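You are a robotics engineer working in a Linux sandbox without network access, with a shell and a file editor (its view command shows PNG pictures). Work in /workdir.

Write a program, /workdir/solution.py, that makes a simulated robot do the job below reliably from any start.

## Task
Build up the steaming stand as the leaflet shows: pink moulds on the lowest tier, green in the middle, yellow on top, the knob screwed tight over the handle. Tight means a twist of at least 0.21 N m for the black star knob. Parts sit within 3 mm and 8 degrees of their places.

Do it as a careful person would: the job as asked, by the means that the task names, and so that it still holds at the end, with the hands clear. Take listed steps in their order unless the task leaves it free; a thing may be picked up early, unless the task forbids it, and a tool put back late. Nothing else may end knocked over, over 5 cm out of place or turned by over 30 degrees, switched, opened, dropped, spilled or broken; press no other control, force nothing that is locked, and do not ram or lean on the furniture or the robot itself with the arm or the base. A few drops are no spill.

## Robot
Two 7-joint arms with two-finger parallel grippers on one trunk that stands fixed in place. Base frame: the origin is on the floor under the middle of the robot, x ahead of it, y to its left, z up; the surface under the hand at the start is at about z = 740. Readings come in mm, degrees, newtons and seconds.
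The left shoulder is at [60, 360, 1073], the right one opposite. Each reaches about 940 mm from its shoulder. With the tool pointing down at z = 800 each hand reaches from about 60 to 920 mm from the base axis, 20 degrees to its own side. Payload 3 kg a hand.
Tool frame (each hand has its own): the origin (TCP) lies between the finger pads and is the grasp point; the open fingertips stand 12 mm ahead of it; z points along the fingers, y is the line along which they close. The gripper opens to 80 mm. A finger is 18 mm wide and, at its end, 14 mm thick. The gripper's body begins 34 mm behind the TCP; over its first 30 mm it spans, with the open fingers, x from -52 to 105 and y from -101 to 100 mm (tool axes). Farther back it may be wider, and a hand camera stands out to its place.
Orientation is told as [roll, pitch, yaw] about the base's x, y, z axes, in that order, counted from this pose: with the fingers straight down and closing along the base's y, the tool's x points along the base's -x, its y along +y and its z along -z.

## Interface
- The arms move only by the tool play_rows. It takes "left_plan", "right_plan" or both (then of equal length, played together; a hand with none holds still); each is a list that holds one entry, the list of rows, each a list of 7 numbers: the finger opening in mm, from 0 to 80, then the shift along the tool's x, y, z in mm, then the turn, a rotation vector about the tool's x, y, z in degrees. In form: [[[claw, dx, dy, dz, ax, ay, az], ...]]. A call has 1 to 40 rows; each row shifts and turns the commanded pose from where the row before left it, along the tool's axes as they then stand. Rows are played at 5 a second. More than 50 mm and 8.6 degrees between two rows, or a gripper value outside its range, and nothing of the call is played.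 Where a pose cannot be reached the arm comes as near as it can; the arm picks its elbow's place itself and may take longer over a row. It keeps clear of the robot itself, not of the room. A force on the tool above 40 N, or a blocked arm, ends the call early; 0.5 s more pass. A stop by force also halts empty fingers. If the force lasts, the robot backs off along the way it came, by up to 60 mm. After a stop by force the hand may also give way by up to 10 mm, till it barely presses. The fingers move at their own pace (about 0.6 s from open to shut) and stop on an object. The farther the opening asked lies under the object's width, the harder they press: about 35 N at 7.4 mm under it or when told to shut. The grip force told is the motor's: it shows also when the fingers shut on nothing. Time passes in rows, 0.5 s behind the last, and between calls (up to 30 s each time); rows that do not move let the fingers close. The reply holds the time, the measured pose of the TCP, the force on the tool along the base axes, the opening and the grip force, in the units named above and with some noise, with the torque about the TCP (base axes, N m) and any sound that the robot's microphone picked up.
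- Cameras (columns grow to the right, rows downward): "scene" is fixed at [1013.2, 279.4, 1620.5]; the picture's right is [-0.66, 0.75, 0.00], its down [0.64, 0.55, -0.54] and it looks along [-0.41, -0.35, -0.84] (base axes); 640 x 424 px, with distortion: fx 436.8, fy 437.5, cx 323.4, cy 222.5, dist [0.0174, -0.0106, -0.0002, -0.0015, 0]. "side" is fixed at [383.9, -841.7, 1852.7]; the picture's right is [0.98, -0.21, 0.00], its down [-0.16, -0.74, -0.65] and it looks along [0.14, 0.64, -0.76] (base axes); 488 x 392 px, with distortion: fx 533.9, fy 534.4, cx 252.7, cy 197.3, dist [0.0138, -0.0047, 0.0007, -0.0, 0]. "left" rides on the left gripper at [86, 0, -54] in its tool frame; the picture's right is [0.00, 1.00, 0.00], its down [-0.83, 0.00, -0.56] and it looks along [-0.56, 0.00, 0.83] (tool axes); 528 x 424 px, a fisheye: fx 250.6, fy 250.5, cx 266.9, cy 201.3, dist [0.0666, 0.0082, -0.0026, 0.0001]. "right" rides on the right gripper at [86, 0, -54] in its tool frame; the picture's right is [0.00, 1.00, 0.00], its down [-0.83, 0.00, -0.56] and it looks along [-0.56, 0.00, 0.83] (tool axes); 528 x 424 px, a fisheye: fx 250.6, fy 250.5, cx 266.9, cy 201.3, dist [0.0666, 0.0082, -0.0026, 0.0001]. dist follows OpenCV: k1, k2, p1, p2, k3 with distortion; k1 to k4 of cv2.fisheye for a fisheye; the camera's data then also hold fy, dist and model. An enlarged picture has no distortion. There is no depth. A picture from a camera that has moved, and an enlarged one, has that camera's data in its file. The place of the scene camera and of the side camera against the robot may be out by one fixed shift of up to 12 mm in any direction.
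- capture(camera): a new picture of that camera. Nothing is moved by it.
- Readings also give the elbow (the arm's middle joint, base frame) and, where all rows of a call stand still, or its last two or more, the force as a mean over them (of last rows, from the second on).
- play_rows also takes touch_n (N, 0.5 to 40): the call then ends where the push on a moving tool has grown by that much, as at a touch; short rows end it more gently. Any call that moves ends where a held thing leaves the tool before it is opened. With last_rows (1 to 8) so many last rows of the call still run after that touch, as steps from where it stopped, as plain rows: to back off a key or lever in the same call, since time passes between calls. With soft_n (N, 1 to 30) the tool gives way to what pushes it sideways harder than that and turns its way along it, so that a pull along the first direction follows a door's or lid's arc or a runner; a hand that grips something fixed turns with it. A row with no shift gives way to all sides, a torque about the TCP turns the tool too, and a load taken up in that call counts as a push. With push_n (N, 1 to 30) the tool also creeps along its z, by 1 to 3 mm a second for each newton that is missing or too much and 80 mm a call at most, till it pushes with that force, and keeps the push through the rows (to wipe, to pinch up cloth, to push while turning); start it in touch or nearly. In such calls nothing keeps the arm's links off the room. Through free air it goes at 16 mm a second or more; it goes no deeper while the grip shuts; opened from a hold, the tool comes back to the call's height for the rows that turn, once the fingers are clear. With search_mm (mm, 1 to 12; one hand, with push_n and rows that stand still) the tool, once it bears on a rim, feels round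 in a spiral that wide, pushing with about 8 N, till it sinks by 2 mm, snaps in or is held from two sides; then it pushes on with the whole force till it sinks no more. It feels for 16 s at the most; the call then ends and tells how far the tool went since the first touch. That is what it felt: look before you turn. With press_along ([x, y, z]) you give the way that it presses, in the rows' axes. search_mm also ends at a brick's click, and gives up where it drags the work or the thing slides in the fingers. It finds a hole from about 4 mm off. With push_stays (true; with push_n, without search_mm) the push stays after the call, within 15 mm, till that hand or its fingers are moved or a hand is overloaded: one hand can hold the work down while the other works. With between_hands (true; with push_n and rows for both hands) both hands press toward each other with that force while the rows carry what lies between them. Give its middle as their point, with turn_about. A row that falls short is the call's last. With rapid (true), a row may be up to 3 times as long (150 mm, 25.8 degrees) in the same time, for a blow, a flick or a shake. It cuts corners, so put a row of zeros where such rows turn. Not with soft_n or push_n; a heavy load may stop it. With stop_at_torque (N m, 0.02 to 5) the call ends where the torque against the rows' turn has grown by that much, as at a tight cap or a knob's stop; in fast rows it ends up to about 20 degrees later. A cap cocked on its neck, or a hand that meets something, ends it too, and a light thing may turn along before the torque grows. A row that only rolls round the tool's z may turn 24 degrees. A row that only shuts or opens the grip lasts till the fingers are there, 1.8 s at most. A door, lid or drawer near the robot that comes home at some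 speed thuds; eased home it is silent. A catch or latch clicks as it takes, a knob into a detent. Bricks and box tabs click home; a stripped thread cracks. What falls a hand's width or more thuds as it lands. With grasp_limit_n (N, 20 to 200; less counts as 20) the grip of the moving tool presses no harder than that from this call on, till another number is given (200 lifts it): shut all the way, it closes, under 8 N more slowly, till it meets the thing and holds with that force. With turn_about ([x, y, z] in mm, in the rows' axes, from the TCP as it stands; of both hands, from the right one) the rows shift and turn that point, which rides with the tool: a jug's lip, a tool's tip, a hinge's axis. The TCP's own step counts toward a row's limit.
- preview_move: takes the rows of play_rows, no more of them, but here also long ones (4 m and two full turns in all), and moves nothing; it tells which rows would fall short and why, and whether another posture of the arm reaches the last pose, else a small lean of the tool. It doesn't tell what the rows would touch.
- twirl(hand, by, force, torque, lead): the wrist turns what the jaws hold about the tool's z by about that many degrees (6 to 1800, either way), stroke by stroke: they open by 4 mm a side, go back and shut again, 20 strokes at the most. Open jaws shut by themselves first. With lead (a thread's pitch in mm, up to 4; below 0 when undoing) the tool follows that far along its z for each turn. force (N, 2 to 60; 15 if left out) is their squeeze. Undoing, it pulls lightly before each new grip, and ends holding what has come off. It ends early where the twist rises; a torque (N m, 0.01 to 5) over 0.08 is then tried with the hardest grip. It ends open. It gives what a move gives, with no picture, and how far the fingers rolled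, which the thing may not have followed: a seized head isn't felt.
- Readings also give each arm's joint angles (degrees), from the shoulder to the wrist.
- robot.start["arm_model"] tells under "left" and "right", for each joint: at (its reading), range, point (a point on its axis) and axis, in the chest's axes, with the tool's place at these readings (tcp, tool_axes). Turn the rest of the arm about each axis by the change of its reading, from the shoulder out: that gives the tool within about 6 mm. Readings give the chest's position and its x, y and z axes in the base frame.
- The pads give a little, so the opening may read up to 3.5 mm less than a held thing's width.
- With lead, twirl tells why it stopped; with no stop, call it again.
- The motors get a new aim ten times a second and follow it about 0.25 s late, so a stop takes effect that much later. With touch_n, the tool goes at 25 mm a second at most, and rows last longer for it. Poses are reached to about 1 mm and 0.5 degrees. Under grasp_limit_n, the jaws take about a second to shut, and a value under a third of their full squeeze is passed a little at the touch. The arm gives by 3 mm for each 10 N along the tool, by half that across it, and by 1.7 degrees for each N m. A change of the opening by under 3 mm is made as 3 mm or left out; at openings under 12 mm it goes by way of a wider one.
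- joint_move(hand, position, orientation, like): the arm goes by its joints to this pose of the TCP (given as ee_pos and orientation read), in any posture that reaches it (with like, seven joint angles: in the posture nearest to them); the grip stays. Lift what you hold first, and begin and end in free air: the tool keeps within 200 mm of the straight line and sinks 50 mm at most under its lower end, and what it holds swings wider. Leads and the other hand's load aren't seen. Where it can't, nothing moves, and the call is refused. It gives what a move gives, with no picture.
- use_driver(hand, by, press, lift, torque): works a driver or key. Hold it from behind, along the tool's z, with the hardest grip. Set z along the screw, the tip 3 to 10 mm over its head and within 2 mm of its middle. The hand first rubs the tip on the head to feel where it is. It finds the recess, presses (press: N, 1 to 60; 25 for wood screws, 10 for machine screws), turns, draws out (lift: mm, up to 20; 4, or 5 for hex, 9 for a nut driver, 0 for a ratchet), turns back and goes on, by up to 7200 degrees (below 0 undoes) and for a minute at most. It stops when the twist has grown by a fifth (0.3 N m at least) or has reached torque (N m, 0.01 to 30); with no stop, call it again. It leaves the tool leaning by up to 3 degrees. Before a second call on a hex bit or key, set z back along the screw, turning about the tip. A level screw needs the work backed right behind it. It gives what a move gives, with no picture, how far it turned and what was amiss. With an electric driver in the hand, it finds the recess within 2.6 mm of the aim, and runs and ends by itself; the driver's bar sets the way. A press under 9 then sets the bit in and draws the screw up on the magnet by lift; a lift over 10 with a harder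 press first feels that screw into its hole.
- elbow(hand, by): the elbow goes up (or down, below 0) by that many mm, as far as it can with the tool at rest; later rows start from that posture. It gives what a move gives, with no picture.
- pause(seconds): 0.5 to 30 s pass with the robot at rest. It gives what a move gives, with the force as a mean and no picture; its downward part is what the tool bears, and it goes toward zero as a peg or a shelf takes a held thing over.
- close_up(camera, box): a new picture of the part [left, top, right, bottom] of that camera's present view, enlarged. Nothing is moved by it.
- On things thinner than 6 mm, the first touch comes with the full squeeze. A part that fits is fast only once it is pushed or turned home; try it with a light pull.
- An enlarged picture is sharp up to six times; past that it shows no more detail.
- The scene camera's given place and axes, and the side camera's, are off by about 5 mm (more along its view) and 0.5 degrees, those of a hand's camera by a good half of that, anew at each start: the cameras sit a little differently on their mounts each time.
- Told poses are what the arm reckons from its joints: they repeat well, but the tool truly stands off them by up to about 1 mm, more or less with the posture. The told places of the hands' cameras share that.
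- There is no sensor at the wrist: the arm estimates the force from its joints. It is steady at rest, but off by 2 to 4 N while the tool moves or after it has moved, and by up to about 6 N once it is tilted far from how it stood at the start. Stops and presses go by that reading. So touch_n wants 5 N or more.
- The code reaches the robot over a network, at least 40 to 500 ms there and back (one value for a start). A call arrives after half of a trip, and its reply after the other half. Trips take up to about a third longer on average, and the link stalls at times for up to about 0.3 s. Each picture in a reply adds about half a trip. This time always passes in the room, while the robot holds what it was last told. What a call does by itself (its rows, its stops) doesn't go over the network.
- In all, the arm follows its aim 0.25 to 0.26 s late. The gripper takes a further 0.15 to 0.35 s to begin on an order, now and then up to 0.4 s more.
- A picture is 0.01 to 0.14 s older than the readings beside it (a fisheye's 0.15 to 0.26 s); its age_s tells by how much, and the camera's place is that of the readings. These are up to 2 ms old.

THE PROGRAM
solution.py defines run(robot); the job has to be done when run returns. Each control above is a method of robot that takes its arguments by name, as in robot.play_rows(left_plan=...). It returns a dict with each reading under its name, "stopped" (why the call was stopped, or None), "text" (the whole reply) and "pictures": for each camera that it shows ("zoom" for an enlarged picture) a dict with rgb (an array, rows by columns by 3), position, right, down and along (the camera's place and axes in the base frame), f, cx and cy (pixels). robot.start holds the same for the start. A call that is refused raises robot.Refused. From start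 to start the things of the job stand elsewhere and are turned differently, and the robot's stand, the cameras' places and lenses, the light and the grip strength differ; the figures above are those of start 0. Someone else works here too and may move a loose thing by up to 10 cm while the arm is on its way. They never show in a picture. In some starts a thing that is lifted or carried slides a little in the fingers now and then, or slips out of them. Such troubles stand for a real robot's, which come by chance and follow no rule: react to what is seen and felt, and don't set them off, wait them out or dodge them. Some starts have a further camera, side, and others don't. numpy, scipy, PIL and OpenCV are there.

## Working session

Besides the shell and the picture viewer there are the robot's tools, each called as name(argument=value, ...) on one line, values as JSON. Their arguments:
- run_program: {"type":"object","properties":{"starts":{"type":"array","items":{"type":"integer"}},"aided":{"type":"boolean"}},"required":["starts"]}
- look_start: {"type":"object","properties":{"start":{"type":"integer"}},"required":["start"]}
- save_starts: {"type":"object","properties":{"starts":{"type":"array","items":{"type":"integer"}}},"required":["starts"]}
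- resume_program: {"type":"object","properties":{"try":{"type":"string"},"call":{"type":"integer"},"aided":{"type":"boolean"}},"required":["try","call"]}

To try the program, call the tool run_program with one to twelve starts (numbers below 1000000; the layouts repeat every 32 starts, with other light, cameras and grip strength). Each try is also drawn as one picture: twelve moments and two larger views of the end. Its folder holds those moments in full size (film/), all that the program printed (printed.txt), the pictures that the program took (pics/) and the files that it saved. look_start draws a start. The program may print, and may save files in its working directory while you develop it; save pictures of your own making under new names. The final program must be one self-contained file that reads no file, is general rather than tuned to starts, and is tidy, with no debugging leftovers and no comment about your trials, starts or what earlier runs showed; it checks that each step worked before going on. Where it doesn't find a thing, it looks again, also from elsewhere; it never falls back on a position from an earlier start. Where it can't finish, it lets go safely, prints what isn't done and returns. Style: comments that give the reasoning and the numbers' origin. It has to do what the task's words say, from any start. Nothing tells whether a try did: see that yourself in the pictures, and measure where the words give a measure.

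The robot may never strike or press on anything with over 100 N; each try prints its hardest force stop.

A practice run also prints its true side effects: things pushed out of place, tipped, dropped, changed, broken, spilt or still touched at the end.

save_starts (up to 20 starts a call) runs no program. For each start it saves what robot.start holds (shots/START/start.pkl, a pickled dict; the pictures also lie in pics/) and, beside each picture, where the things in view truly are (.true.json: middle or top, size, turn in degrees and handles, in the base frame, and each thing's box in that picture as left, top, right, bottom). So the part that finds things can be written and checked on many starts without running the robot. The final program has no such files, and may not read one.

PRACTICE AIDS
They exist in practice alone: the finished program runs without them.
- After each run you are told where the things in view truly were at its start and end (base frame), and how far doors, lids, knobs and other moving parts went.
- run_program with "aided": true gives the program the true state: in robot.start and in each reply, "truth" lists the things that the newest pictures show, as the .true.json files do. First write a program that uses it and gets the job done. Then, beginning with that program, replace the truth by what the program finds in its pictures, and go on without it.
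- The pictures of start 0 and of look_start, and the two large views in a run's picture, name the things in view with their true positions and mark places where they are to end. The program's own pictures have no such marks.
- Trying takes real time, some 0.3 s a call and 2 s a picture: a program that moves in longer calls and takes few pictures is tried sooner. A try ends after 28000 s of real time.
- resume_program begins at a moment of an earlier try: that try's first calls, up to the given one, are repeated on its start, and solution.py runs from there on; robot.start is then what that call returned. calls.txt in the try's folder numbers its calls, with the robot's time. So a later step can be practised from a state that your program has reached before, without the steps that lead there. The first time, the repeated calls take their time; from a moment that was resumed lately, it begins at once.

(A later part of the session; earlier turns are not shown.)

```bash
cd /workdir; sed -n 1,470p dev/src/40_job.py
```

```text
# ---------------------------------------------------------------------------------------------
# The job.
# ---------------------------------------------------------------------------------------------
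@dataclass
class Grasp:
    """How a kind of part is taken."""
    width: float        # between the pads
    opening: float      # of the fingers while they come and go
    floor: float        # height on the part that the fingertips stay above
    tilts: dict         # the tilts to choose from, each with what it costs against the best
    twists: tuple       # turns of the part against the hand
    period: float       # turn after which the part may be taken the same way again
    seat_period: float  # and after which it fits its place again
    windows: tuple = ()       # points on the held part through which the stud can be seen
    rough_twists: tuple = ()  # further turns, which the shutting fingers undo in part


GRASPS = {
    # Leaning away from the post gives the hand room there, and the arm a longer reach.
    "mould": Grasp(2 * MOULD_R, 64, MOULD_FOOT + 2.5, {35: 0, 25: 1, 45: 2, 53: 4, 12: 6, 0: 7}, (0,), 10, 10),
    # At about 50 degrees the post rises between the palm and the camera, so that a tier can be
    # carried all the way down it.
    "tier": Grasp(2 * HUB_R, 40, HUB_H - 22, {50: 0, 53: 0.5, 35: 2, 10: 2}, tuple(range(0, 90, 10)), 90, 90,
                  np.c_[RINGS, np.zeros(4)]),
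    "handle": Grasp(2 * HANDLE_R, 56, 2.5, {35: 0, 25: 1, 12: 2, 0: 2, 45: 3}, (0, -12, 12), 180, 90,
                    [(x, y, 0) for x in (-40, 40) for y in (-27, 27)], (-30, 30, -45, 45)),
    # The wrist can only screw about the tool's z, so the knob goes on with the hand upright.
    # With a lobe toward each pad the knob lies firmest between them.
    "knob": Grasp(1.9 * KNOB_R, 46, 8.0, {0: 0}, (0,), 45, 15, circle(70, 0, 72)),
    "post": Grasp(POST, 46, POST_TOP - 11, {0: 0}, (0,), 90, 90),
}
HOVER = 55.0  # above a grip: the fingertips then clear everything on the table
TOUCH = 7.0   # the force reading wanders by up to 4 N on the move
# A loose tier that is knocked, or forced over, can throw its moulds out of their rings. So parts
# come down the last 3 mm at 3 mm a second, and are let go just as they lie in their places.
LANDING, GENTLE = 3.0, 0.6
# The stand is loose. Pressed on the table with 15 N it takes 0.45 N m before it turns along, which
# also keeps the thread from harm. Undoing that takes more; from 25 N on the pads slide down the knob.
PUSH, UNDOING_PUSH = 15.0, 22.0
TIGHT = 0.26  # N m: the 0.21 that is asked for, and the 0.05 that its measurement may be off
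ASIDE = 42.0  # how far the stand may be set aside; 5 cm would count as out of place
PATIENCE = 6  # setbacks in a row before the job is given up
ATTEMPTS = 150  # steps in all: enough to take the stand apart and build it again twice
TILTS = (-25, -12, 0, 12, 25, 35, 45, 53)  # beyond these, camera or palm would touch the table


def grips(kind, rough=False):
    """The ways to hold such a part: the part in tool axes, and the cost of each way.

    Rough ways only serve to move it about on the table: with any tilt, askew, or 7 mm short of
    the pads' middle, which lengthens the arm's reach by as much.
    """
    grasp, ways = GRASPS[kind], []
    for tilt, cost in ({20: 2, 35: 2, 48: 2, **grasp.tilts} if rough else grasp.tilts).items():
        axes = tool_axes(np.array([0, 0, 0, 0, tilt]))
        # The part's axis runs through the pads' middle, 3 mm ahead of the TCP; their lowest
        # corner lies 9 mm from there along both x and z.
        height = grasp.floor + 9 * (abs(axes[2, 0]) + abs(axes[2, 2]))
        for twist in grasp.twists + grasp.rough_twists * rough:
            for short in (0, 7) if rough and tilt > 40 else (0,):
                held = Thing(kind, (0, 0, 3) + axes.T @ (short, 0, -height), axes.T @ turn(z=twist))
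                ways.append((held, cost + 0.5 * short + 0.05 * abs(twist) * (kind == "handle")))
    return ways


class Job:
    def __init__(self, robot):
        self.robot = robot
        self.hands = [Hand(robot, "right"), Hand(robot, "left")]
        # The post with its foot, its fixed tier, then each part as it is put on. Until the stand
        # is found, they are kept at the origin.
        self.stand = [Thing("post", np.array([0, 0, TABLE])), Thing("tier", np.array([0, 0, TABLE + LOWEST_TIER]))]
        self.loose = []     # the parts that lie about
        self.span = None    # of the parts on the table: least y, greatest y, greatest x
        self.aside = 0.0    # the shift by which the stand has been set aside
        self.tried = []     # the grips that were chosen since a part last went on: side and held part
        self.setbacks = 0   # since then
        self.thread = 0.0   # degrees that the knob on the post has still to turn before it bears
        self.tight = False

    # ----- What is known of the table -----

    def needed(self):
        """How many of each part are still off the stand."""
        return Counter(LEAFLET) - Counter(thing.key for thing in self.stand[2:])

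    def missing(self):
        return self.needed() - Counter(thing.key for thing in self.loose)

    def in_order(self):
        """Whether no part is on the stand without all those that the leaflet puts on before it."""
        return [thing.key for thing in self.stand[2:]] == LEAFLET[:len(self.stand) - 2]

    def forget(self, thing):
        (self.loose if thing in self.loose else self.stand).remove(thing)

    def from_post(self, thing):
        return np.hypot(*(thing.at - self.stand[0].at)[:2])

    def others(self, *but):
        return [thing for thing in self.stand + self.loose if thing not in but]

    def obstacles(self, *but):
        rows = [thing.cylinders() for thing in self.others(*but)]
        if self.span is None:  # until the table is surveyed, anything low may be anywhere
            return np.vstack(rows + [[600, 0, 2000, TABLE, TABLE + 70]])
        # Other people's things stand around the parts' patch; a cylinder this wide acts as a wall.
        right, left, far, wide = *self.span, 1e4
        return np.vstack(rows + [[600, right - 110 - wide, wide, TABLE, TABLE + 40],
                                 [600, left + 85 + wide, wide, TABLE, TABLE + 70],
                                 [far + 90 + wide, 0, wide, TABLE, TABLE + 120]])

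    def top(self):
        """The highest tier so far, with the moulds in it."""
        first = max(k for k, thing in enumerate(self.stand) if thing.kind == "tier")
        return [thing for thing in self.stand[first:] if thing.kind in ("tier", "mould")]

    def follow(self, part, seen):
        """Moves the stand to where one of its parts is now seen."""
        pivot, shift, angle = part.at, (seen.at - part.at) * (1, 1, 0), wrap(seen.yaw - part.yaw)
        # Only the fixed tier tells the post's turn well: a loose one has 7 degrees of play on it,
        # and the post's own top is too small. Their small turns are not passed on.
        if part is self.stand[1] or np.linalg.norm(shift) > 5 or abs(angle) > 7:
            turning = self.stand
        else:
            turning = self.top() if part.kind == "tier" else []
        for thing in self.stand:
            moved, = shifted([thing], pivot, shift, turn(z=angle * (thing in turning)))
            thing.at, thing.axes = moved.at, moved.axes

    # ----- Looking -----

    def use(self, hand):
        """Clears the way for this hand by sending the other to rest."""
        for other in self.hands:
            if other is not hand and np.linalg.norm(other.pose[:3] - other.rest[:3]) > 20:
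                self.park(other)

    def park(self, hand):
        if not hand.go(hand.rest[None], np.zeros(1), self.obstacles()):
            hand.reset()

    def refresh(self, hand):
        """Gives the arm its usual posture again, which creeps with each loop that the hand makes."""
        with suppress(Blocked):
            self.park(hand)
        hand.reset()

    def go(self, hand, poses, marks, then):
        """Travels to the best of the marked poses, if need be with a fresh posture; False if there is no way."""
        if hand.go(poses, marks, self.obstacles(), then):
            return True
        if not np.isfinite(marks).any():
            return False
        self.refresh(hand)
        return hand.go(poses, marks, self.obstacles(), then)

    def face(self, hand, point, distance=330, yaw=None, tilt=25, sight=25):
        """Turns the hand's camera on the point. A sight of 25 degrees is the middle of what the fingers leave free."""
        self.use(hand)
        yaw = hand.pose[3] if yaw is None else yaw
        return hand.face(np.array(point, float), distance, self.obstacles(), yaw, tilt, sight)

    def around(self, point, distance, reach):
        """The shapes within reach of the point, seen from four sides."""
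        tilt = -15 if point[2] > TABLE + 40 else 0  # on the stand, from low enough to see under a tier
        # The hand on the point's side goes first, unless the other is much nearer.
        for hand in sorted(self.hands, key=lambda h: 0.5 * np.linalg.norm(h.pose[:2] - point[:2]) - h.sign * point[1]):
            yaws, views = 180 - hand.sign * np.array([-45, 45, 135, 225]), []
            for yaw in yaws[::1 if abs(yaws[0] - hand.pose[3]) < 135 else -1]:
                if self.face(hand, point, distance, yaw, tilt, sight=48):
                    views.append(hand.look(point + reach * np.vstack([np.eye(3), -np.eye(3)])))
            if len(views) > 2:
                self.refresh(hand)
                return Shapes(views, point, reach)
        raise Blocked("neither camera can be brought to look from all sides")

    def locate(self, point, colour):
        """The mould of that colour that lies near the point, however it lies; or None."""
        return self.around(point, 250, 80).search(colour, self.others())

    def views(self, near=None):
        """Pictures of the table from above, one place after another; with near, the nearest first."""
        places = [(820, -170), (480, -190), (480, 170), (820, 170), (650, 300), (400, 0), (650, -350), (860, 0),
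                  (650, 0), (330, -300), (330, 300), (820, -380), (820, 330)]
        if near is not None:
            places = sorted([tuple(near[:2])] + places, key=lambda place: np.linalg.norm(place - near[:2]))
        # Each further search looks from a little elsewhere, and from another side.
        aside = turn(z=137 * self.setbacks) @ (50 * (self.setbacks > 1), 0, 0)
        for x, y in places:
            for hand in sorted(self.hands, key=lambda hand: -hand.sign * y):
                yaw = 180 - hand.sign * np.interp(x, (500, 750), (30, 190)) + aside[1]
                if self.face(hand, aside + (x, y, TABLE), yaw=yaw):
                    yield hand.look()
                    break

    def review(self, view):
        """Brings up to date what is known of the loose parts in this picture."""
        for thing in [thing for thing in self.loose if not thing.astray]:
            others, ray = self.others(thing), view.eye - thing.at
            if np.hypot(*ray[:2]) < ray[2] and view.shows(view.outline([thing])[0], others).mean() > 0.9:
                found = find_near(view, thing, 8, others)
                if found:
                    thing.at, thing.axes = found.at, found.axes
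                elif tinted(view, thing, others) < 0.5:
                    self.loose.remove(thing)
        threaded = next((key for key in self.needed() if key[0] != "mould"), None)
        if self.setbacks and threaded in self.missing():
            self.recount(view, self.seats(*threaded)[0])
        for (kind, colour), count in self.missing().items():
            self.loose += spot(view, kind, colour, count, self.others(), self.setbacks > 0)

    def recount(self, view, seat):
        """Looks whether the next part for the post is on it already, where a step that went wrong may have left it."""
        ray = view.eye - seat.at
        if np.hypot(*ray[:2]) > 0.8 * ray[2]:
            return
        view = view.hand.look(np.vstack([circle(95, self.top()[0].at[2], 12, seat.at),
                                         self.stand[0].points([[0, 0, STUD_TOP + 30]])]))
        # A tier or the handle may also hang on the post's shoulder, the knob anywhere on its thread.
        for height in (0, 4, THREAD) if seat.kind == "knob" else (0, TABLE + POST_TOP - seat.at[2]):
            found = find_near(view, seat.moved(seat.at + (0, 0, height)), 4, self.others())
            if found and self.from_post(found) < 2.8:
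                (self.stand if seat.kind == "knob" or not height else self.loose).append(found)
                return

    def survey(self, near=None):
        """Looks about until every part that is off the stand is known."""
        decoys = []
        for view in self.views(near):
            self.review(view)
            # A mould that has fallen may lie on its side or on its head.
            for colour in COLOURS if self.setbacks else ():
                for middle in patches(view, colour, TABLE + 20, 24, 0.3, self.others() + decoys,
                                      self.missing()["mould", colour]):
                    found = self.locate(middle, colour)
                    (self.loose if found else decoys).append(found or lying(colour, middle, (0, 0, 1)))
            if not self.missing():
                break
        rows = np.vstack([thing.at for thing in self.others()])
        span = rows[:, 1].min(), rows[:, 1].max(), rows[:, 0].max()
        self.span = span if self.span is None else (min(span[0], self.span[0]), *np.maximum(span, self.span)[1:])

    def fit_stand(self, view, top, others=()):
        """Fits the top tier with its moulds. These have a millimetre of play, and a loose tier rocks."""
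        rock = 0 if self.top()[0] is self.stand[1] else 2
        found = fit(view, top, (4, 4, 0, rock, rock, 4), others, play=1.2)
        if found.match < SURE["stand"] and len(top) > 1:
            # With moulds out of their places, the steel between them still tells; a little less surely.
            bare = fit(view, top[:1], (4, 4, 0, rock, rock, 4), [*others, *top[1:]], play=1.2)
            if bare.match - 0.1 > found.match:
                return Fit(bare.things + top[1:], bare.match - 0.1, found.sight)
        return found

    def see_stand(self, views, more=()):
        """Finds the top tier close to where it was last seen, behind the further things that may hide it."""
        top = self.top()
        for reach, turns in ((0, [0]), (12, range(-24, 25, 4))):
            for view in views:
                found = self.fit_stand(view, sweep(view, top, reach, turns), self.others(*top) + list(more))
                if found.sight > 0.15 and found.match > SURE["stand"]:
                    return self.follow(top[0], found.thing)
        raise Blocked("the stand is no longer where it was seen")

    def search_stand(self, view):
        """Looks for the stand anywhere in the picture; False if it is not there."""
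        top, best = self.top(), Fit([])
        for middle in patches(view, None, (TABLE + top[0].at[2]) / 2, 60, 0.4, [], 4):
            guess = shifted(top, top[0].at, (middle - top[0].at) * (1, 1, 0), np.eye(3))
            found = self.fit_stand(view, sweep(view, guess, 60, range(-44, 45, 4)))
            best = max(best, found, key=lambda each: each.match * each.sight)
        if best.match < 0.42:
            return False
        # Shifted by one ring, half of the outline still fits; so most of it has to be in sight.
        found = self.fit_stand(view.hand.look(circle(100, top[0].at[2] + 10, 12, best.thing.at)), best.things)
        # Where it was last seen a poorer match will do, as moulds that are astray may cover it.
        unmoved = np.linalg.norm(found.thing.at - top[0].at) < 10
        if found.sight < 0.65 or found.match < SURE["stand"] - 0.17 * unmoved:
            return False
        self.follow(top[0], found.thing)
        return True

    def find_stand(self):
        if not any(map(self.search_stand, self.views(self.stand[0].at if self.stand[0].at[0] else None))):
            raise Blocked("the stand cannot be found")

    def inspect(self):
        """Finds anew which moulds sit in their rings, and how others lie near the stand; False if any has left."""
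        middle = np.r_[self.stand[0].at[:2], max(self.top()[0].at[2] - 20, TABLE + 30)]
        shapes = self.around(middle, 310, 135)
        try:
            self.see_stand(shapes.views[::-1])
        except Blocked:
            if not self.setbacks:  # after a setback it has just been found from above, where less of it is hidden
                raise
        self.loose = [thing for thing in self.loose if not thing.astray or self.from_post(thing) > 100]
        tiers, count = dict(zip(COLOURS, [part for part in self.stand if part.kind == "tier"])), len(self.stand)
        for colour in COLOURS[::-1]:  # from the top down, as each tier hides part of the next
            for at in tiers[colour].points(SEATS) if colour in tiers else ():
                self.stand = [part for part in self.stand if part.colour != colour or np.linalg.norm(part.at - at) > 30]
                seat = Thing("mould", at, colour=colour)
                if shapes.seated(seat, self.others()):
                    self.stand.insert(self.stand.index(tiers[colour]) + 1, seat)
            while self.missing()["mould", colour] and (found := shapes.search(colour, self.others())):
                self.loose.append(found)
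        return len(self.stand) >= count

    def calibrate(self, hand):
        """Finds how the hand's camera truly sits, by viewing the lowest tier from all sides."""
        for _ in range(3):
            sightings = []
            for yaw, tilt, distance in ((10, 0, 270), (100, 25, 330), (200, 0, 270), (200, 45, 250)):
                tier = self.stand[1]
                if not self.face(hand, tier.at, distance, 180 - hand.sign * yaw, tilt):
                    continue
                view = hand.look(circle(95, tier.at[2], 12, tier.at))
                found = fit(view, sweep(view, [tier], 16, (-4, 0, 4)), (3, 3, 8, 1, 1, 3), self.stand[:1])
                if found.match < SURE["tier"]:
                    self.find_stand()
                    break
                sightings.append((view, found))
            if len(sightings) >= 3:
                mount, bias, discord = solve_mount(sightings, TABLE + LOWEST_TIER)
                if discord < 1.0:  # more means that the stand was moved between the views
                    hand.mount, hand.bias = mount, bias
                    hand.pose[2] -= bias
                    return
        raise Blocked(f"the {hand.side} camera cannot be calibrated")

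    # ----- Choosing -----

    def varied(self, marks):
        """With each setback, poses that are marked a little worse get more of a chance."""
        return marks + np.random.default_rng(self.setbacks).normal(0, 0.7 * self.setbacks, len(marks))

    def best_marks(self, hand, ways, place, period, obstacles):
        """For each way to hold a part, the mark of the best pose that has it at that place."""
        sets = [hand.poses_for(held, place, period) for held, _ in ways]
        marks = hand.rate(np.vstack(sets), GRASPS[place.kind].opening, obstacles)
        return np.array([m.max(initial=-np.inf) for m in np.split(marks, np.cumsum([len(s) for s in sets])[:-1])])

    def best_hand(self, thing, ways, obstacles):
        """The hand that can best take the thing in one of those ways, and its mark."""
        marks = [self.best_marks(hand, ways, thing, GRASPS[thing.kind].period, obstacles).max() for hand in self.hands]
        return self.hands[np.argmax(marks)], max(marks)

    def options(self, things, seats, ways):
        """The marks for taking each thing to each seat, by [thing, seat, hand, way to hold it]."""
        grasp = GRASPS[things[0].kind]
        takes = np.array([[self.best_marks(hand, ways, thing, grasp.period, self.obstacles(thing))
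                           for hand in self.hands] for thing in things])[:, None]
        puts = np.array([[self.best_marks(hand, ways, seat, grasp.seat_period, self.obstacles())
                          for hand in self.hands] for seat in seats])[None]
        # After a setback the same hand with the same tilt is a worse bet.
        tries = np.array([[sum(side == hand.side and np.allclose(old.axes[:, 2], held.axes[:, 2])
                               for side, old in self.tried) for held, _ in ways] for hand in self.hands])
        return np.minimum(takes, puts) + 0.2 * (takes + puts) - [cost for _, cost in ways] - 3 * tries

    def choose(self, things, seats, rough=False):
        """The next thing, seat, hand and grip, such that the other things can still reach the other seats."""
        if not seats:
            return None
        ways = grips(things[0].kind, rough)
        marks = self.options(things, seats, ways)
        best = marks.max((2, 3)).clip(-100)
        pairs = [pair for pair in zip(*linear_sum_assignment(-best))
                 if best[pair] > -100 and (rough or self.balances(seats[pair[1]]))]
        if not pairs:
            return None
        # The hardest pair goes first, while the tier is still empty around its seat.
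        pair = min(pairs, key=lambda pair: best[pair])
        hand, way = np.unravel_index(marks[pair].argmax(), marks[pair].shape)
        return things[pair[0]], seats[pair[1]], self.hands[hand], ways[way][0]

    def balances(self, seat):
        """A loose tier tips under one mould, or two side by side; so its second goes opposite the first."""
        tier, *moulds = self.top()
        return tier is self.stand[1] or len(moulds) != 1 or np.linalg.norm(seat.at - moulds[0].at) > 100

    def free_places(self, thing):
        """Places on the table with room for the thing and the fingers, the roomiest near the middle first."""
        grid = level_grid((360, -300), (760, 300), TABLE, 20).reshape(-1, 3)
        size = np.abs(thing.cylinders()[:, :2] - thing.at[:2]).max() * 1.42 + thing.cylinders()[:, 2].max()
        room = clearance(grid[:, None], size, self.obstacles(thing))
        room = np.minimum(room, np.linalg.norm(grid - self.stand[0].at, axis=1) - 190)  # room for the palm
        outward = np.linalg.norm(grid[:, :2] - (540, 0), axis=1)
        marks = np.where(room > 12, room.clip(None, 60) - 0.08 * outward, -np.inf)
        places = []
        while len(places) < 5 and np.isfinite(marks.max()):
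            places.append(Thing(thing.kind, grid[marks.argmax()], colour=thing.colour))
            marks[np.linalg.norm(grid - places[-1].at, axis=1) < 70] = -np.inf
        return places

    def seats(self, kind, colour):
        """The places on the stand where the next part of that kind may go."""
        post, (tier, *moulds) = self.stand[0], self.top()
        if kind == "mould":
            seats = [Thing(kind, at, colour=colour) for at in tier.points(SEATS)]
            return [seat for seat in seats if not overlaps(seat, moulds + self.loose)]
        height = tier.at[2] + HUB_H + HANDLE_H * (kind == "knob")
        return [Thing(kind, np.r_[post.at[:2], height], post.axes)]

    # ----- Taking and putting down -----

    def approach(self, hand, held, place, period, height, *but):
        """Travels to that height above the best pose that has the held part at that place."""
        poses = hand.poses_for(held, place, period)
        marks = hand.rate(poses, GRASPS[place.kind].opening, self.obstacles(*but))
        marks = self.varied(marks - 0.01 * np.abs(poses[:, 3] - hand.pose[3]))
        if not self.go(hand, raised(poses, height), marks, poses):
            raise Blocked(f"the {hand.side} arm finds no way with the {place.name}")

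    def pick(self, hand, thing, held):
        grasp = GRASPS[thing.kind]
        self.tried.append((hand.side, held))
        self.use(hand)
        hand.claw = grasp.opening
        self.approach(hand, held, thing, grasp.period, HOVER, thing)
        reach = np.abs(OUTLINES[thing.kind][:, :2]).max() + 14
        view = hand.look(np.vstack([circle(reach, z, 12, thing.at) for z in (thing.at[2], thing.at[2] + 26)]))
        found = find_near(view, thing, 12, self.others(thing))
        if not found:
            self.forget(thing)
            raise Blocked(f"the {thing.name} is no longer where it was seen")
        thing.at, thing.axes = found.at, found.axes
        place, period = thing, grasp.period
        if thing.lean > 8:  # a toppled knob is taken across its lean, so that a tilt of the hand can stand it up
            bearing = np.degrees(np.arctan2(thing.axes[1, 2], thing.axes[0, 2]))
            place, period = thing.moved(np.r_[thing.points([0, 0, KNOB_STAR])[:2], TABLE], turn(z=bearing)), 360
            held = grips("knob")[0][0]
            self.approach(hand, held, place, period, HOVER, thing)
        pose = hand.nearest(hand.poses_for(held, place, period))
        self.clasp(hand, thing, pose, grasp.width - 4.5)  # the pads give by up to 3.5 mm
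        self.forget(thing)
        hand.hold(thing)
        hand.held.at[1] = 0  # the fingers have centred it

    def clasp(self, hand, thing, pose, narrowest):
        """Goes down to that pose and shuts the fingers on the thing."""
        hand.move(raised(pose, HOVER - 15))
        if hand.move(pose, touch_n=TOUCH):
            raise Blocked(f"the fingers met something on their way down to the {thing.name}")
        hand.grip(0)
        if not narrowest < hand.width < GRASPS[thing.kind].width + 4:
            raise Blocked(f"the fingers shut to {hand.width:.0f} mm, not on the {thing.name}")

    def see_held(self, hand, view=None):
        """Measures how the part sits in the fingers, in which it may have slid or swung."""
        part = hand.carried()
        view = view or hand.look(part.points(OUTLINES[part.kind][:, :3]))
        slid = fit(view, [part], (4, 1, 8, 1, 1.5, 4), (), hand.pose[3])
        swung = fit(view, [part], (10, 1, 14, 1, 25, 8), (), hand.pose[3])
        found = swung if swung.match > slid.match + 0.12 else slid
        if found.match < SURE[part.kind]:
            raise Blocked(f"the {part.name} does not sit in the fingers as it should")
        hand.hold(found.thing)
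        # The wrist can only screw about the tool's z, so a knob that leans has to be put down and taken anew.
        if part.kind == "knob" and hand.held.lean < 176:
            raise Blocked("the knob sits askew in the fingers")

    def release(self, hand, height=HOVER):
        """Opens the fingers and lifts them clear; returns the part as it was let go."""
        part = hand.carried()
        hand.held = None
        hand.grip(GRASPS[part.kind].opening)
        hand.move(raised(hand.pose, height))
        return part
```

```bash
cd /workdir; sed -n 470,900p dev/src/40_job.py
```

```text
    def set_down(self, hand, places):
        """Puts the held part on the table, at the first of the places that the hand can reach."""
        for place in places:
            if np.isfinite(self.best_marks(hand, [(hand.held, 0)], place, 15, self.obstacles())[0]):
                self.approach(hand, hand.held, place, 15, HOVER)
                hand.move(raised(hand.nearest(hand.poses_for(hand.held, place, 15)), -1), touch_n=TOUCH)
                part = self.release(hand)
                self.loose.append(place.moved(axes=turn(z=part.yaw)))
                return
        raise Blocked(f"there is no room to put down the {hand.held.name}")

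    # ----- Putting on -----

    def seat_mould(self, hand, seat):
        """Brings the held mould just over its ring, measuring both anew before each move, and lets it in."""
        tier = self.top()[0]
        ring = (seat.at - tier.at) @ tier.axes
        self.approach(hand, hand.held, seat, 10, 45)
        for _ in range(5):
            view = hand.look(np.vstack([circle(80, tier.at[2], 12, tier.at),
                                        hand.carried().points(circle(36, MOULD_H, 12))]))
            self.see_held(hand, view)
            self.see_stand([view], [hand.carried()])
            seat.at = tier.points(ring)
            off = hand.carried().at - seat.at
            log("mould off", off)
            pose = hand.nearest(hand.poses_for(hand.held, seat, 10))
            # The foot has a millimetre of play in the ring.
            if off[2] < MOULD_FOOT + 4 and np.hypot(*off[:2]) < 1.1:
                break
            hand.move(raised(pose, MOULD_FOOT + 1), touch_n=TOUCH)
        else:
            raise Blocked(f"the {seat.name} cannot be brought over its ring")
        # The held mould's rounded rim makes it seem 0.7 mm lower than it is. It is let go a
        # millimetre above its seat, unless it has to press a tipped tier back level.
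        tipped = tier is not self.stand[1] and len(self.top()) == 2
        hand.move(raised(pose, LANDING), touch_n=TOUCH)
        # The joints lag by 0.4 mm at random, so making up for all of the last lag would overshoot.
        lag = hand.pose - raised(pose, LANDING)
        hand.move(raised(pose, -0.7 if tipped else 0.4) + 0.4 * lag, step=GENTLE, touch_n=TOUCH)
        log("mould end", hand.carried().at - seat.at)
        self.release(hand)
        view = hand.look(circle(95, tier.at[2] + 10, 12, tier.at))
        self.see_stand([view], [seat])
        self.stand.append(seat.moved(tier.points(ring)))
        if not all(seems_seated(view, mould, self.others(mould)) for mould in self.top()[1:]):
            raise Blocked(f"a {seat.name} does not seem to sit in its ring")

    def see_post(self, hand):
        post = self.stand[0]
        view = hand.look(np.vstack([circle(12, post.at[2] + z, 8, post.at) for z in (POST_TOP, STUD_TOP)]))
        # The two hands' cameras may disagree by 5 mm.
        starts = [post], sweep(view, [post], 9, [0])
        found = best_of(fit(view, start, (4, 4, 0, 0, 0, 4), self.others(post)) for start in starts)
        if found.match < SURE["post"]:
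            raise Blocked("the post is no longer where it was seen")
        self.follow(post, found.thing)

    def line_up(self, hand):
        """Brings the held part's hole just over the stud; returns the pose that has it in its place."""
        kind, post = hand.held.kind, self.stand[0]
        grasp, seat = GRASPS[kind], self.seats(kind, "")[0]
        above = TABLE + STUD_TOP + 12 - seat.at[2]
        poses = hand.poses_for(hand.held, seat, grasp.seat_period)
        # First the hand stands aside, so that its camera sees the stud through a ring or past the part.
        aside = raised(poses, above)
        for pose in aside:
            eye = pose[:3] + tool_axes(pose) @ hand.eye
            windows = hand.carried(pose).points(grasp.windows)
            ray = windows[np.linalg.norm(windows - eye, axis=1).argmin()] - eye
            pose[:2] += post.at[:2] - (eye + ray * (TABLE + STUD_TOP - eye[2]) / ray[2])[:2]
        marks = np.minimum(*(hand.rate(these, grasp.opening, self.obstacles()) for these in (poses, aside)))
        if not self.go(hand, aside, marks - 0.01 * np.abs(poses[:, 3] - hand.pose[3]), poses):
            raise Blocked(f"the {hand.side} arm finds no way to the post with the {kind}")
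        self.see_held(hand)
        self.see_post(hand)
        pose = hand.nearest(hand.poses_for(hand.held, self.seats(kind, "")[0], grasp.seat_period))
        hand.move(raised(pose, above), raised(pose, above - 8))
        return pose

    def lower(self, hand, stop, enough):
        """Takes the held part down over the post to `stop` above its place, or at least to `enough`."""
        for _ in range(3):
            pose = self.line_up(hand)
            # The holes leave half a millimetre of play. Where the part comes to bear on the stud or on
            # the post's shoulder instead, it is rubbed there in growing circles until it drops in.
            for radius in (0, 0.7, 1.3, 1.9):
                if radius:
                    hand.rub(radius)
                hand.move(raised(pose, stop), touch_n=TOUCH)
                log("left", radius, hand.pose[2] - pose[2])
                if hand.pose[2] < pose[2] + enough:
                    return
            hand.move(raised(hand.pose, TABLE + STUD_TOP + 12 - hand.carried().at[2]))
        raise Blocked(f"the {hand.held.name} does not go down the post")

    def confirm(self, hand, part):
        """Looks whether the part that was just let go sits at its height on the post."""
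        seat = self.seats(part.kind, "")[0].moved(axes=turn(z=part.yaw))
        view = hand.look(seat.points(1.2 * OUTLINES[part.kind][:, :3]))
        # The knob's lobes may stand anyhow after the screwing.
        starts = [seat.moved(axes=turn(z=part.yaw + angle)) for angle in ((0, 15, 30) if part.kind == "knob" else (0,))]
        found = best_of(fit(view, [start], (4, 4, 4, 2, 2, 8), self.others()) for start in starts)
        log("on", found.match, found.thing.at - seat.at, found.thing.lean, wrap(found.thing.yaw - self.stand[0].yaw, 90))
        if found.match < SURE[part.kind] or found.thing.at[2] > seat.at[2] + 2.8:
            raise Blocked(f"the {part.name} does not sit on the post")
        self.stand.append(seat.moved(np.r_[found.thing.at[:2], seat.at[2]], turn(z=found.thing.yaw)))

    def slide_on(self, hand):
        """Puts the held tier or handle on the square post."""
        self.lower(hand, LANDING, 8)  # it may have slid 5 mm down in the fingers
        hand.move(raised(hand.pose, -2 * LANDING), step=GENTLE, touch_n=TOUCH)
        log("slid", hand.carried().at - self.seats(hand.held.kind, "")[0].at)
        self.confirm(hand, self.release(hand, TABLE + STUD_TOP + 30 - hand.pose[2]))

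    def wrench(self, hand, angle, push):
        """Gives the knob a slow, firm turn, to 16 degrees past where it resists; returns the twist that those took."""
        room, past = hand.roll_room()[int(angle < 0)], np.copysign(16, angle)
        pressing = dict(push_n=push, push_stays=True)
        hand.move(np.r_[hand.pose[:3], hand.pose[3] + np.sign(angle) * max(abs(angle) + 45 - room, 0), 0])
        hand.grip(0)
        if abs(hand.width - GRASPS["knob"].width) > 4:
            raise Blocked("the knob is no longer between the fingers")
        resists = hand.play(np.vstack([still(3), rolls(angle, 5)]), stop_at_torque=0.3, **pressing)
        if resists:  # from here the twist changes by 0.014 N m a degree
            hand.play(still(4), **pressing)
            twist = hand.mean_twist(past, **pressing)
        hand.ease()
        hand.grip(GRASPS["knob"].opening)
        if not resists:
            return 0.0
        # The same roll with open fingers tells how much of that reading was the wrist's own friction.
        hand.play(rolls(-past))
        free = hand.mean_twist(past)
        log("twist", twist, free)
        return twist - free

    def let_be(self, hand):
        """Counts the held knob as part of the stand, so that nothing tries to lift it off its thread."""
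        self.stand.append(hand.carried())
        hand.held = None

    def screw_down(self, hand):
        """Screws the held knob, which is on its thread, down until it is tight."""
        self.let_be(hand)
        # The quick strokes stop short, because they would jolt the stand once the knob bears.
        for _ in range(5):
            if self.thread > 60:
                self.thread -= hand.twirl(min(self.thread - 45, 1000))
        hand.grip(GRASPS["knob"].opening)
        # These slow strokes are enough for the whole thread, should the quick ones have slipped.
        if not any(self.wrench(hand, 110, PUSH) > TIGHT for _ in range(22)):
            raise Blocked("the knob does not get tight")
        hand.move(raised(hand.pose, 40))
        self.confirm(hand, self.stand.pop())
        self.tight = True

    # ----- Putting right -----

    def unscrew(self, hand):
        """Turns the held knob off its thread."""
        in_hand, self.tight = hand.held, False
        self.let_be(hand)
        hand.grip(GRASPS["knob"].opening)
        if not any(self.wrench(hand, -60, UNDOING_PUSH) == 0 for _ in range(5)):
            raise Blocked("the knob does not come loose")
        for _ in range(5):
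            self.thread += hand.twirl(-1000)
            if abs(hand.width - GRASPS["knob"].width) < 4:  # it ends holding what has come off
                hand.grip(0)
                self.stand.pop()
                hand.held = in_hand
                return
        raise Blocked("the knob does not come off")

    def relay(self, thing):
        """Moves the thing to a roomy place on the table within reach of both hands; False if it cannot be taken."""
        mounted = thing in self.stand
        plan = self.choose([thing], self.free_places(thing), rough=not mounted)
        if not plan:
            return False
        _, place, hand, held = plan
        self.pick(hand, thing, held)
        if mounted and thing.kind == "knob":
            self.unscrew(hand)
        if self.from_post(thing) < STUD_R:
            hand.move(raised(hand.pose, TABLE + STUD_TOP + 12 - hand.carried().at[2]))
        if mounted and thing.kind == "knob":  # it topples from its narrow collar unless it is set down squarely
            self.see_held(hand)
        self.set_down(hand, [place] + self.free_places(thing))
        self.tried.pop()
        return True

    def make_way(self, thing):
        """Sets the stand aside if it is the stand that keeps the arms from the thing, and if that helps."""
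        ways, stand = grips(thing.kind, rough=True), np.vstack([part.cylinders() for part in self.stand])
        if self.stand[-1].kind == "handle" or np.isfinite(self.best_hand(thing, ways, stand)[1]):
            return False
        plans = []
        for shift in circle(ASIDE, 0, 16) - self.aside:
            moved = stand + np.r_[shift, 0, 0]
            in_the_way = [other for other in self.loose if apart(other.cylinders(), moved) < 5]
            obstacles = np.vstack([moved, self.obstacles(thing, *in_the_way, *self.stand)])
            plans.append((self.best_hand(thing, ways, obstacles)[1] - 4 * len(in_the_way), shift, in_the_way))
        mark, shift, in_the_way = max(plans, key=lambda plan: plan[0])
        if not np.isfinite(mark) or not all(self.relay(other) for other in in_the_way):
            return False
        self.carry_stand(shift)
        return True

    def carry_stand(self, shift):
        """Lifts the stand a little by the top of its post, and sets it down that far away."""
        post, grasp, ways = self.stand[0], GRASPS["post"], grips("post")
        hand, held = self.best_hand(post, ways, self.obstacles(post))[0], ways[0][0]
        self.use(hand)
        hand.claw = grasp.opening
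        self.approach(hand, held, post, grasp.period, HOVER, post)
        self.see_post(hand)
        pose = hand.nearest(hand.poses_for(held, post, grasp.period))
        self.clasp(hand, post, pose, POST - 4.5)
        goal = pose + np.r_[shift, 0, 0]
        hand.travel([raised(pose, 2 * LANDING), raised(goal, 2 * LANDING)])
        hand.move(goal, step=GENTLE)
        hand.grip(grasp.opening)
        hand.move(raised(goal, HOVER))
        self.aside += shift
        self.follow(post, post.moved(post.at + shift))
        self.see_post(hand)

    def reach_for(self, mould):
        """Travels above the best grip on a mould that lies anyhow; returns the hand and that pose, or None."""
        floors = [part.at[2] + RING_H for part in self.stand if part.kind == "tier" and self.from_post(mould) < 100]
        floor, plans = max([TABLE] + [z for z in floors if z < mould.waist[2]]), []
        for hand in self.hands:
            poses = np.array([[*mould.waist, yaw, tilt] for yaw in hand.yaws(7) for tilt in TILTS])
            axes = tool_axes(poses)
            poses[:, 2] = np.maximum(poses[:, 2], floor + 2.5 + 9 * np.abs(axes[:, 2, ::2]).sum(1))
            poses[:, :3] -= 3 * axes[..., 2]
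            # The fingers should shut across the mould's axis, and a tilt that the hand can take should right it.
            x, y, z = (mould.axes[:, 2] @ axes).T
            askew, upright = np.degrees([np.arcsin(np.abs(y).clip(0, 1)), np.arctan2(x, -z)])
            marks = hand.rate(poses, GRASPS["mould"].opening, self.obstacles(mould)) - 0.7 * askew.clip(0, 35)
            marks -= 0.4 * (np.abs(upright - upright.clip(TILTS[0], TILTS[-1])) - 15).clip(0)
            plans.append((hand, poses, self.varied(marks)))
        for hand, poses, marks in sorted(plans, key=lambda plan: -plan[2].max()):
            if np.isfinite(marks.max()):
                self.use(hand)
                hand.claw = GRASPS["mould"].opening
                if self.go(hand, raised(poses, HOVER), marks, poses):
                    return hand, poses[np.abs(raised(poses, HOVER) - hand.pose).sum(1).argmin()]
        return None

    def right(self, stray):
        """Puts a mould that is astray on the table, as upright as it can; False if it cannot be taken.

        From its head, that takes two goes.
        """
        self.loose.remove(stray)
        mould = self.locate(stray.waist, stray.colour)
        if not mould:
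            raise Blocked(f"the {stray.name} is no longer where it was seen")
        self.loose.append(mould)
        plan = mould.astray and self.reach_for(mould)
        if not plan:
            return not mould.astray
        hand, pose = plan
        log("right", pose, "axis in tool", mould.axes[:, 2] @ tool_axes(pose))
        self.clasp(hand, mould, pose, MOULD_H - 4.5)
        self.forget(mould)
        hand.hold(mould)
        if mould.waist[2] < self.top()[0].at[2] and self.from_post(mould) < 125:  # out from under the rings first
            outward = (mould.at - self.stand[0].at)[:2] * (125 / self.from_post(mould) - 1)
            hand.move(hand.pose + np.r_[outward, 4, 0, 0], touch_n=TOUCH)
        # Taken across its axis, the mould has turned square to the fingers. It is put down as if it
        # were an upright one that stood on its lowest point.
        axis = hand.held.axes[:, 2] * (1, hand.width < 1.8 * MOULD_R, 1)
        hand.held = lying(mould.colour, hand.held.waist, axis / np.linalg.norm(axis))
        pose = np.r_[np.zeros(4), np.clip(np.degrees(np.arctan2(axis[0], -axis[2])), TILTS[0], TILTS[-1])]
        bottom, back = hand.carried(pose).cylinders()[:, 3].min(), tool_axes(pose).T
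        hand.held = hand.held.moved(back @ (0, 0, bottom), back)
        self.set_down(hand, self.free_places(hand.carried()))
        self.loose[-1] = lying(mould.colour, self.loose[-1].waist, (1, 0, 0))  # astray until it is seen standing
        if self.from_post(mould) < 100:
            self.inspect()
        return True

    # ----- The whole job -----

    def fetch(self, kind, colour):
        """Takes a part of that kind in a grip that can put it on; returns the hand and the seat."""
        things = [thing for thing in self.loose if thing.key == (kind, colour)]
        if not things:
            raise Blocked(f"no {Thing(kind, np.zeros(3), colour=colour).name} can be found")
        plan = self.choose(things, self.seats(kind, colour))
        if not plan:
            # Bring the part to a better place or, failing that, a neighbour that is in the way.
            neighbours = [other for other in self.loose if 0 < np.linalg.norm(other.at - things[0].at) < 160]
            if any(self.relay(thing) for thing in things + neighbours):
                things = [thing for thing in self.loose if thing.key == (kind, colour)]
                plan = self.choose(things, self.seats(kind, colour))
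        if not plan:
            raise Blocked(f"no grip can put the {things[0].name} on")
        thing, seat, hand, held = plan
        self.pick(hand, thing, held)
        return hand, seat

    def crowded(self, thing):
        """Whether the thing lies on the stand, or so close that the wide palm cannot get at it once that has grown."""
        if not 100 < self.from_post(thing) < 230:
            return STUD_R < self.from_post(thing) <= 100
        level = COLOURS.index(thing.colour) if thing.colour else 1 if thing.kind == "tier" else 2
        tier = self.stand[1].moved(self.stand[1].at + (0, 0, level * HUB_H))
        grown = [self.stand[0], tier] + [Thing("mould", at) for at in tier.points(SEATS)]
        return self.best_hand(thing, grips(thing.kind), np.vstack([part.cylinders() for part in grown]))[1] < 11

    def put_on(self, kind, colour):
        for thing in list(self.loose):
            if thing in self.loose and self.crowded(thing) and not self.relay(thing) and self.make_way(thing):
                self.relay(thing)
        hand, seat = self.fetch(kind, colour)
        if kind == "mould":
            self.seat_mould(hand, seat)
        elif kind == "knob":
            self.lower(hand, 0, THREAD + 4)
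            self.thread, self.tight = 360 * TURNS, False
            self.screw_down(hand)
        else:
            self.slide_on(hand)

    def advance(self):
        """Takes the next step: puts right what has gone wrong, from the top down, or else goes on with the leaflet."""
        last = self.stand[-1]
        strays = [thing for thing in self.loose if thing.astray and (self.in_order() or thing.waist[2] > last.at[2])]
        if strays:
            # Where the fingers find no room round any of them, a neighbour has to come off first.
            neighbours = [mould for mould in self.top()[1:]
                          if any(np.linalg.norm(mould.at - stray.at) < 95 for stray in strays)]
            if not (any(map(self.right, sorted(strays, key=lambda thing: -thing.waist[2])))
                    or any(map(self.relay, neighbours))):
                raise Blocked(f"no grip can take the {strays[0].name} from where it lies")
            return
        if not self.in_order():
            if not self.relay(last):
                raise Blocked(f"no grip can take the {last.name} off again")
        elif self.needed():
            self.put_on(*LEAFLET[len(self.stand) - 2])
        else:  # the knob is on, but the screwing was cut short
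            plan = self.choose([last], [last])
            if not plan:
                raise Blocked("no grip can turn the knob")
            self.pick(plan[2], last, plan[3])
            self.screw_down(plan[2])
        # A full tier is checked before it is covered, and so is one that has just been uncovered.
        if (len(self.top()) == 5 or last.kind == "tier" and last not in self.stand) and not self.inspect():
            raise Blocked("a mould has left its ring")

    def free_hands(self):
        """Lifts the hands above the post, and puts down what they hold."""
        for hand in self.hands:
            if not hand.held and hand.claw == 0:
                hand.grip(min(hand.width + 16, 80))
            if hand.pose[2] < TABLE + STUD_TOP + 50:
                hand.move(np.r_[hand.pose[:2], TABLE + STUD_TOP + 60, hand.pose[3:]])
            if hand.held:
                self.search_stand(hand.look())
                self.set_down(hand, self.free_places(hand.carried()))
            hand.claw = 80.0
        if self.setbacks in (2, 4):  # an awkward posture may be to blame
            for hand in self.hands:
                self.refresh(hand)

    def take_stock(self):
        """Finds the stand and every part that is not yet on it."""
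        if self.setbacks or not any(self.search_stand(View(hand.lens, hand)) for hand in self.hands):
            self.find_stand()
        for hand in self.hands[::-1]:
            if not hand.mount.any():
                self.calibrate(hand)
        if self.span:
            self.inspect()
        self.survey(self.stand[0].at if self.span else None)

    def build(self):
        """Puts on part after part; returns what stopped it for good, or None when all are on."""
        for _ in range(ATTEMPTS):
            try:
                if self.setbacks:
                    self.free_hands()
                if self.setbacks or not self.span:
                    self.take_stock()
                if self.tight and not self.needed():
                    return None
                self.advance()
                self.setbacks, self.tried = 0, []
            except (Blocked, self.robot.Refused) as reason:
                print(f"Setback: {reason}.")
                self.setbacks += 1
                if self.setbacks > PATIENCE:
                    return reason
        return "parts keep coming off again"

    def leave(self):
        """Takes both hands, empty, clear of the stand."""
        for attempt in range(3):
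            try:
                for hand in self.hands:
                    if hand.held and attempt:  # with no better place for it, it is let down where it is
                        hand.move(raised(hand.pose, TABLE - hand.carried().at[2]), touch_n=TOUCH)
                        self.release(hand)
                self.free_hands()
                for hand in self.hands:
                    self.park(hand)
                return
            except (Blocked, self.robot.Refused) as reason:
                print(f"Setback: {reason}.")


def log(*a):
    pass


def run(robot):
    job = Job(robot)
    reason = job.build()
    job.leave()
    if reason:
        left = [f"put on {count} x {' '.join(key[::-1]).strip()}" for key, count in job.needed().items()]
        print(f"Not done, because {reason}. Still to do: {', '.join(left + ['tighten the knob'] * (not job.tight))}.")
    else:
        print("Done: all parts are on the stand, and the knob is tight.")
```

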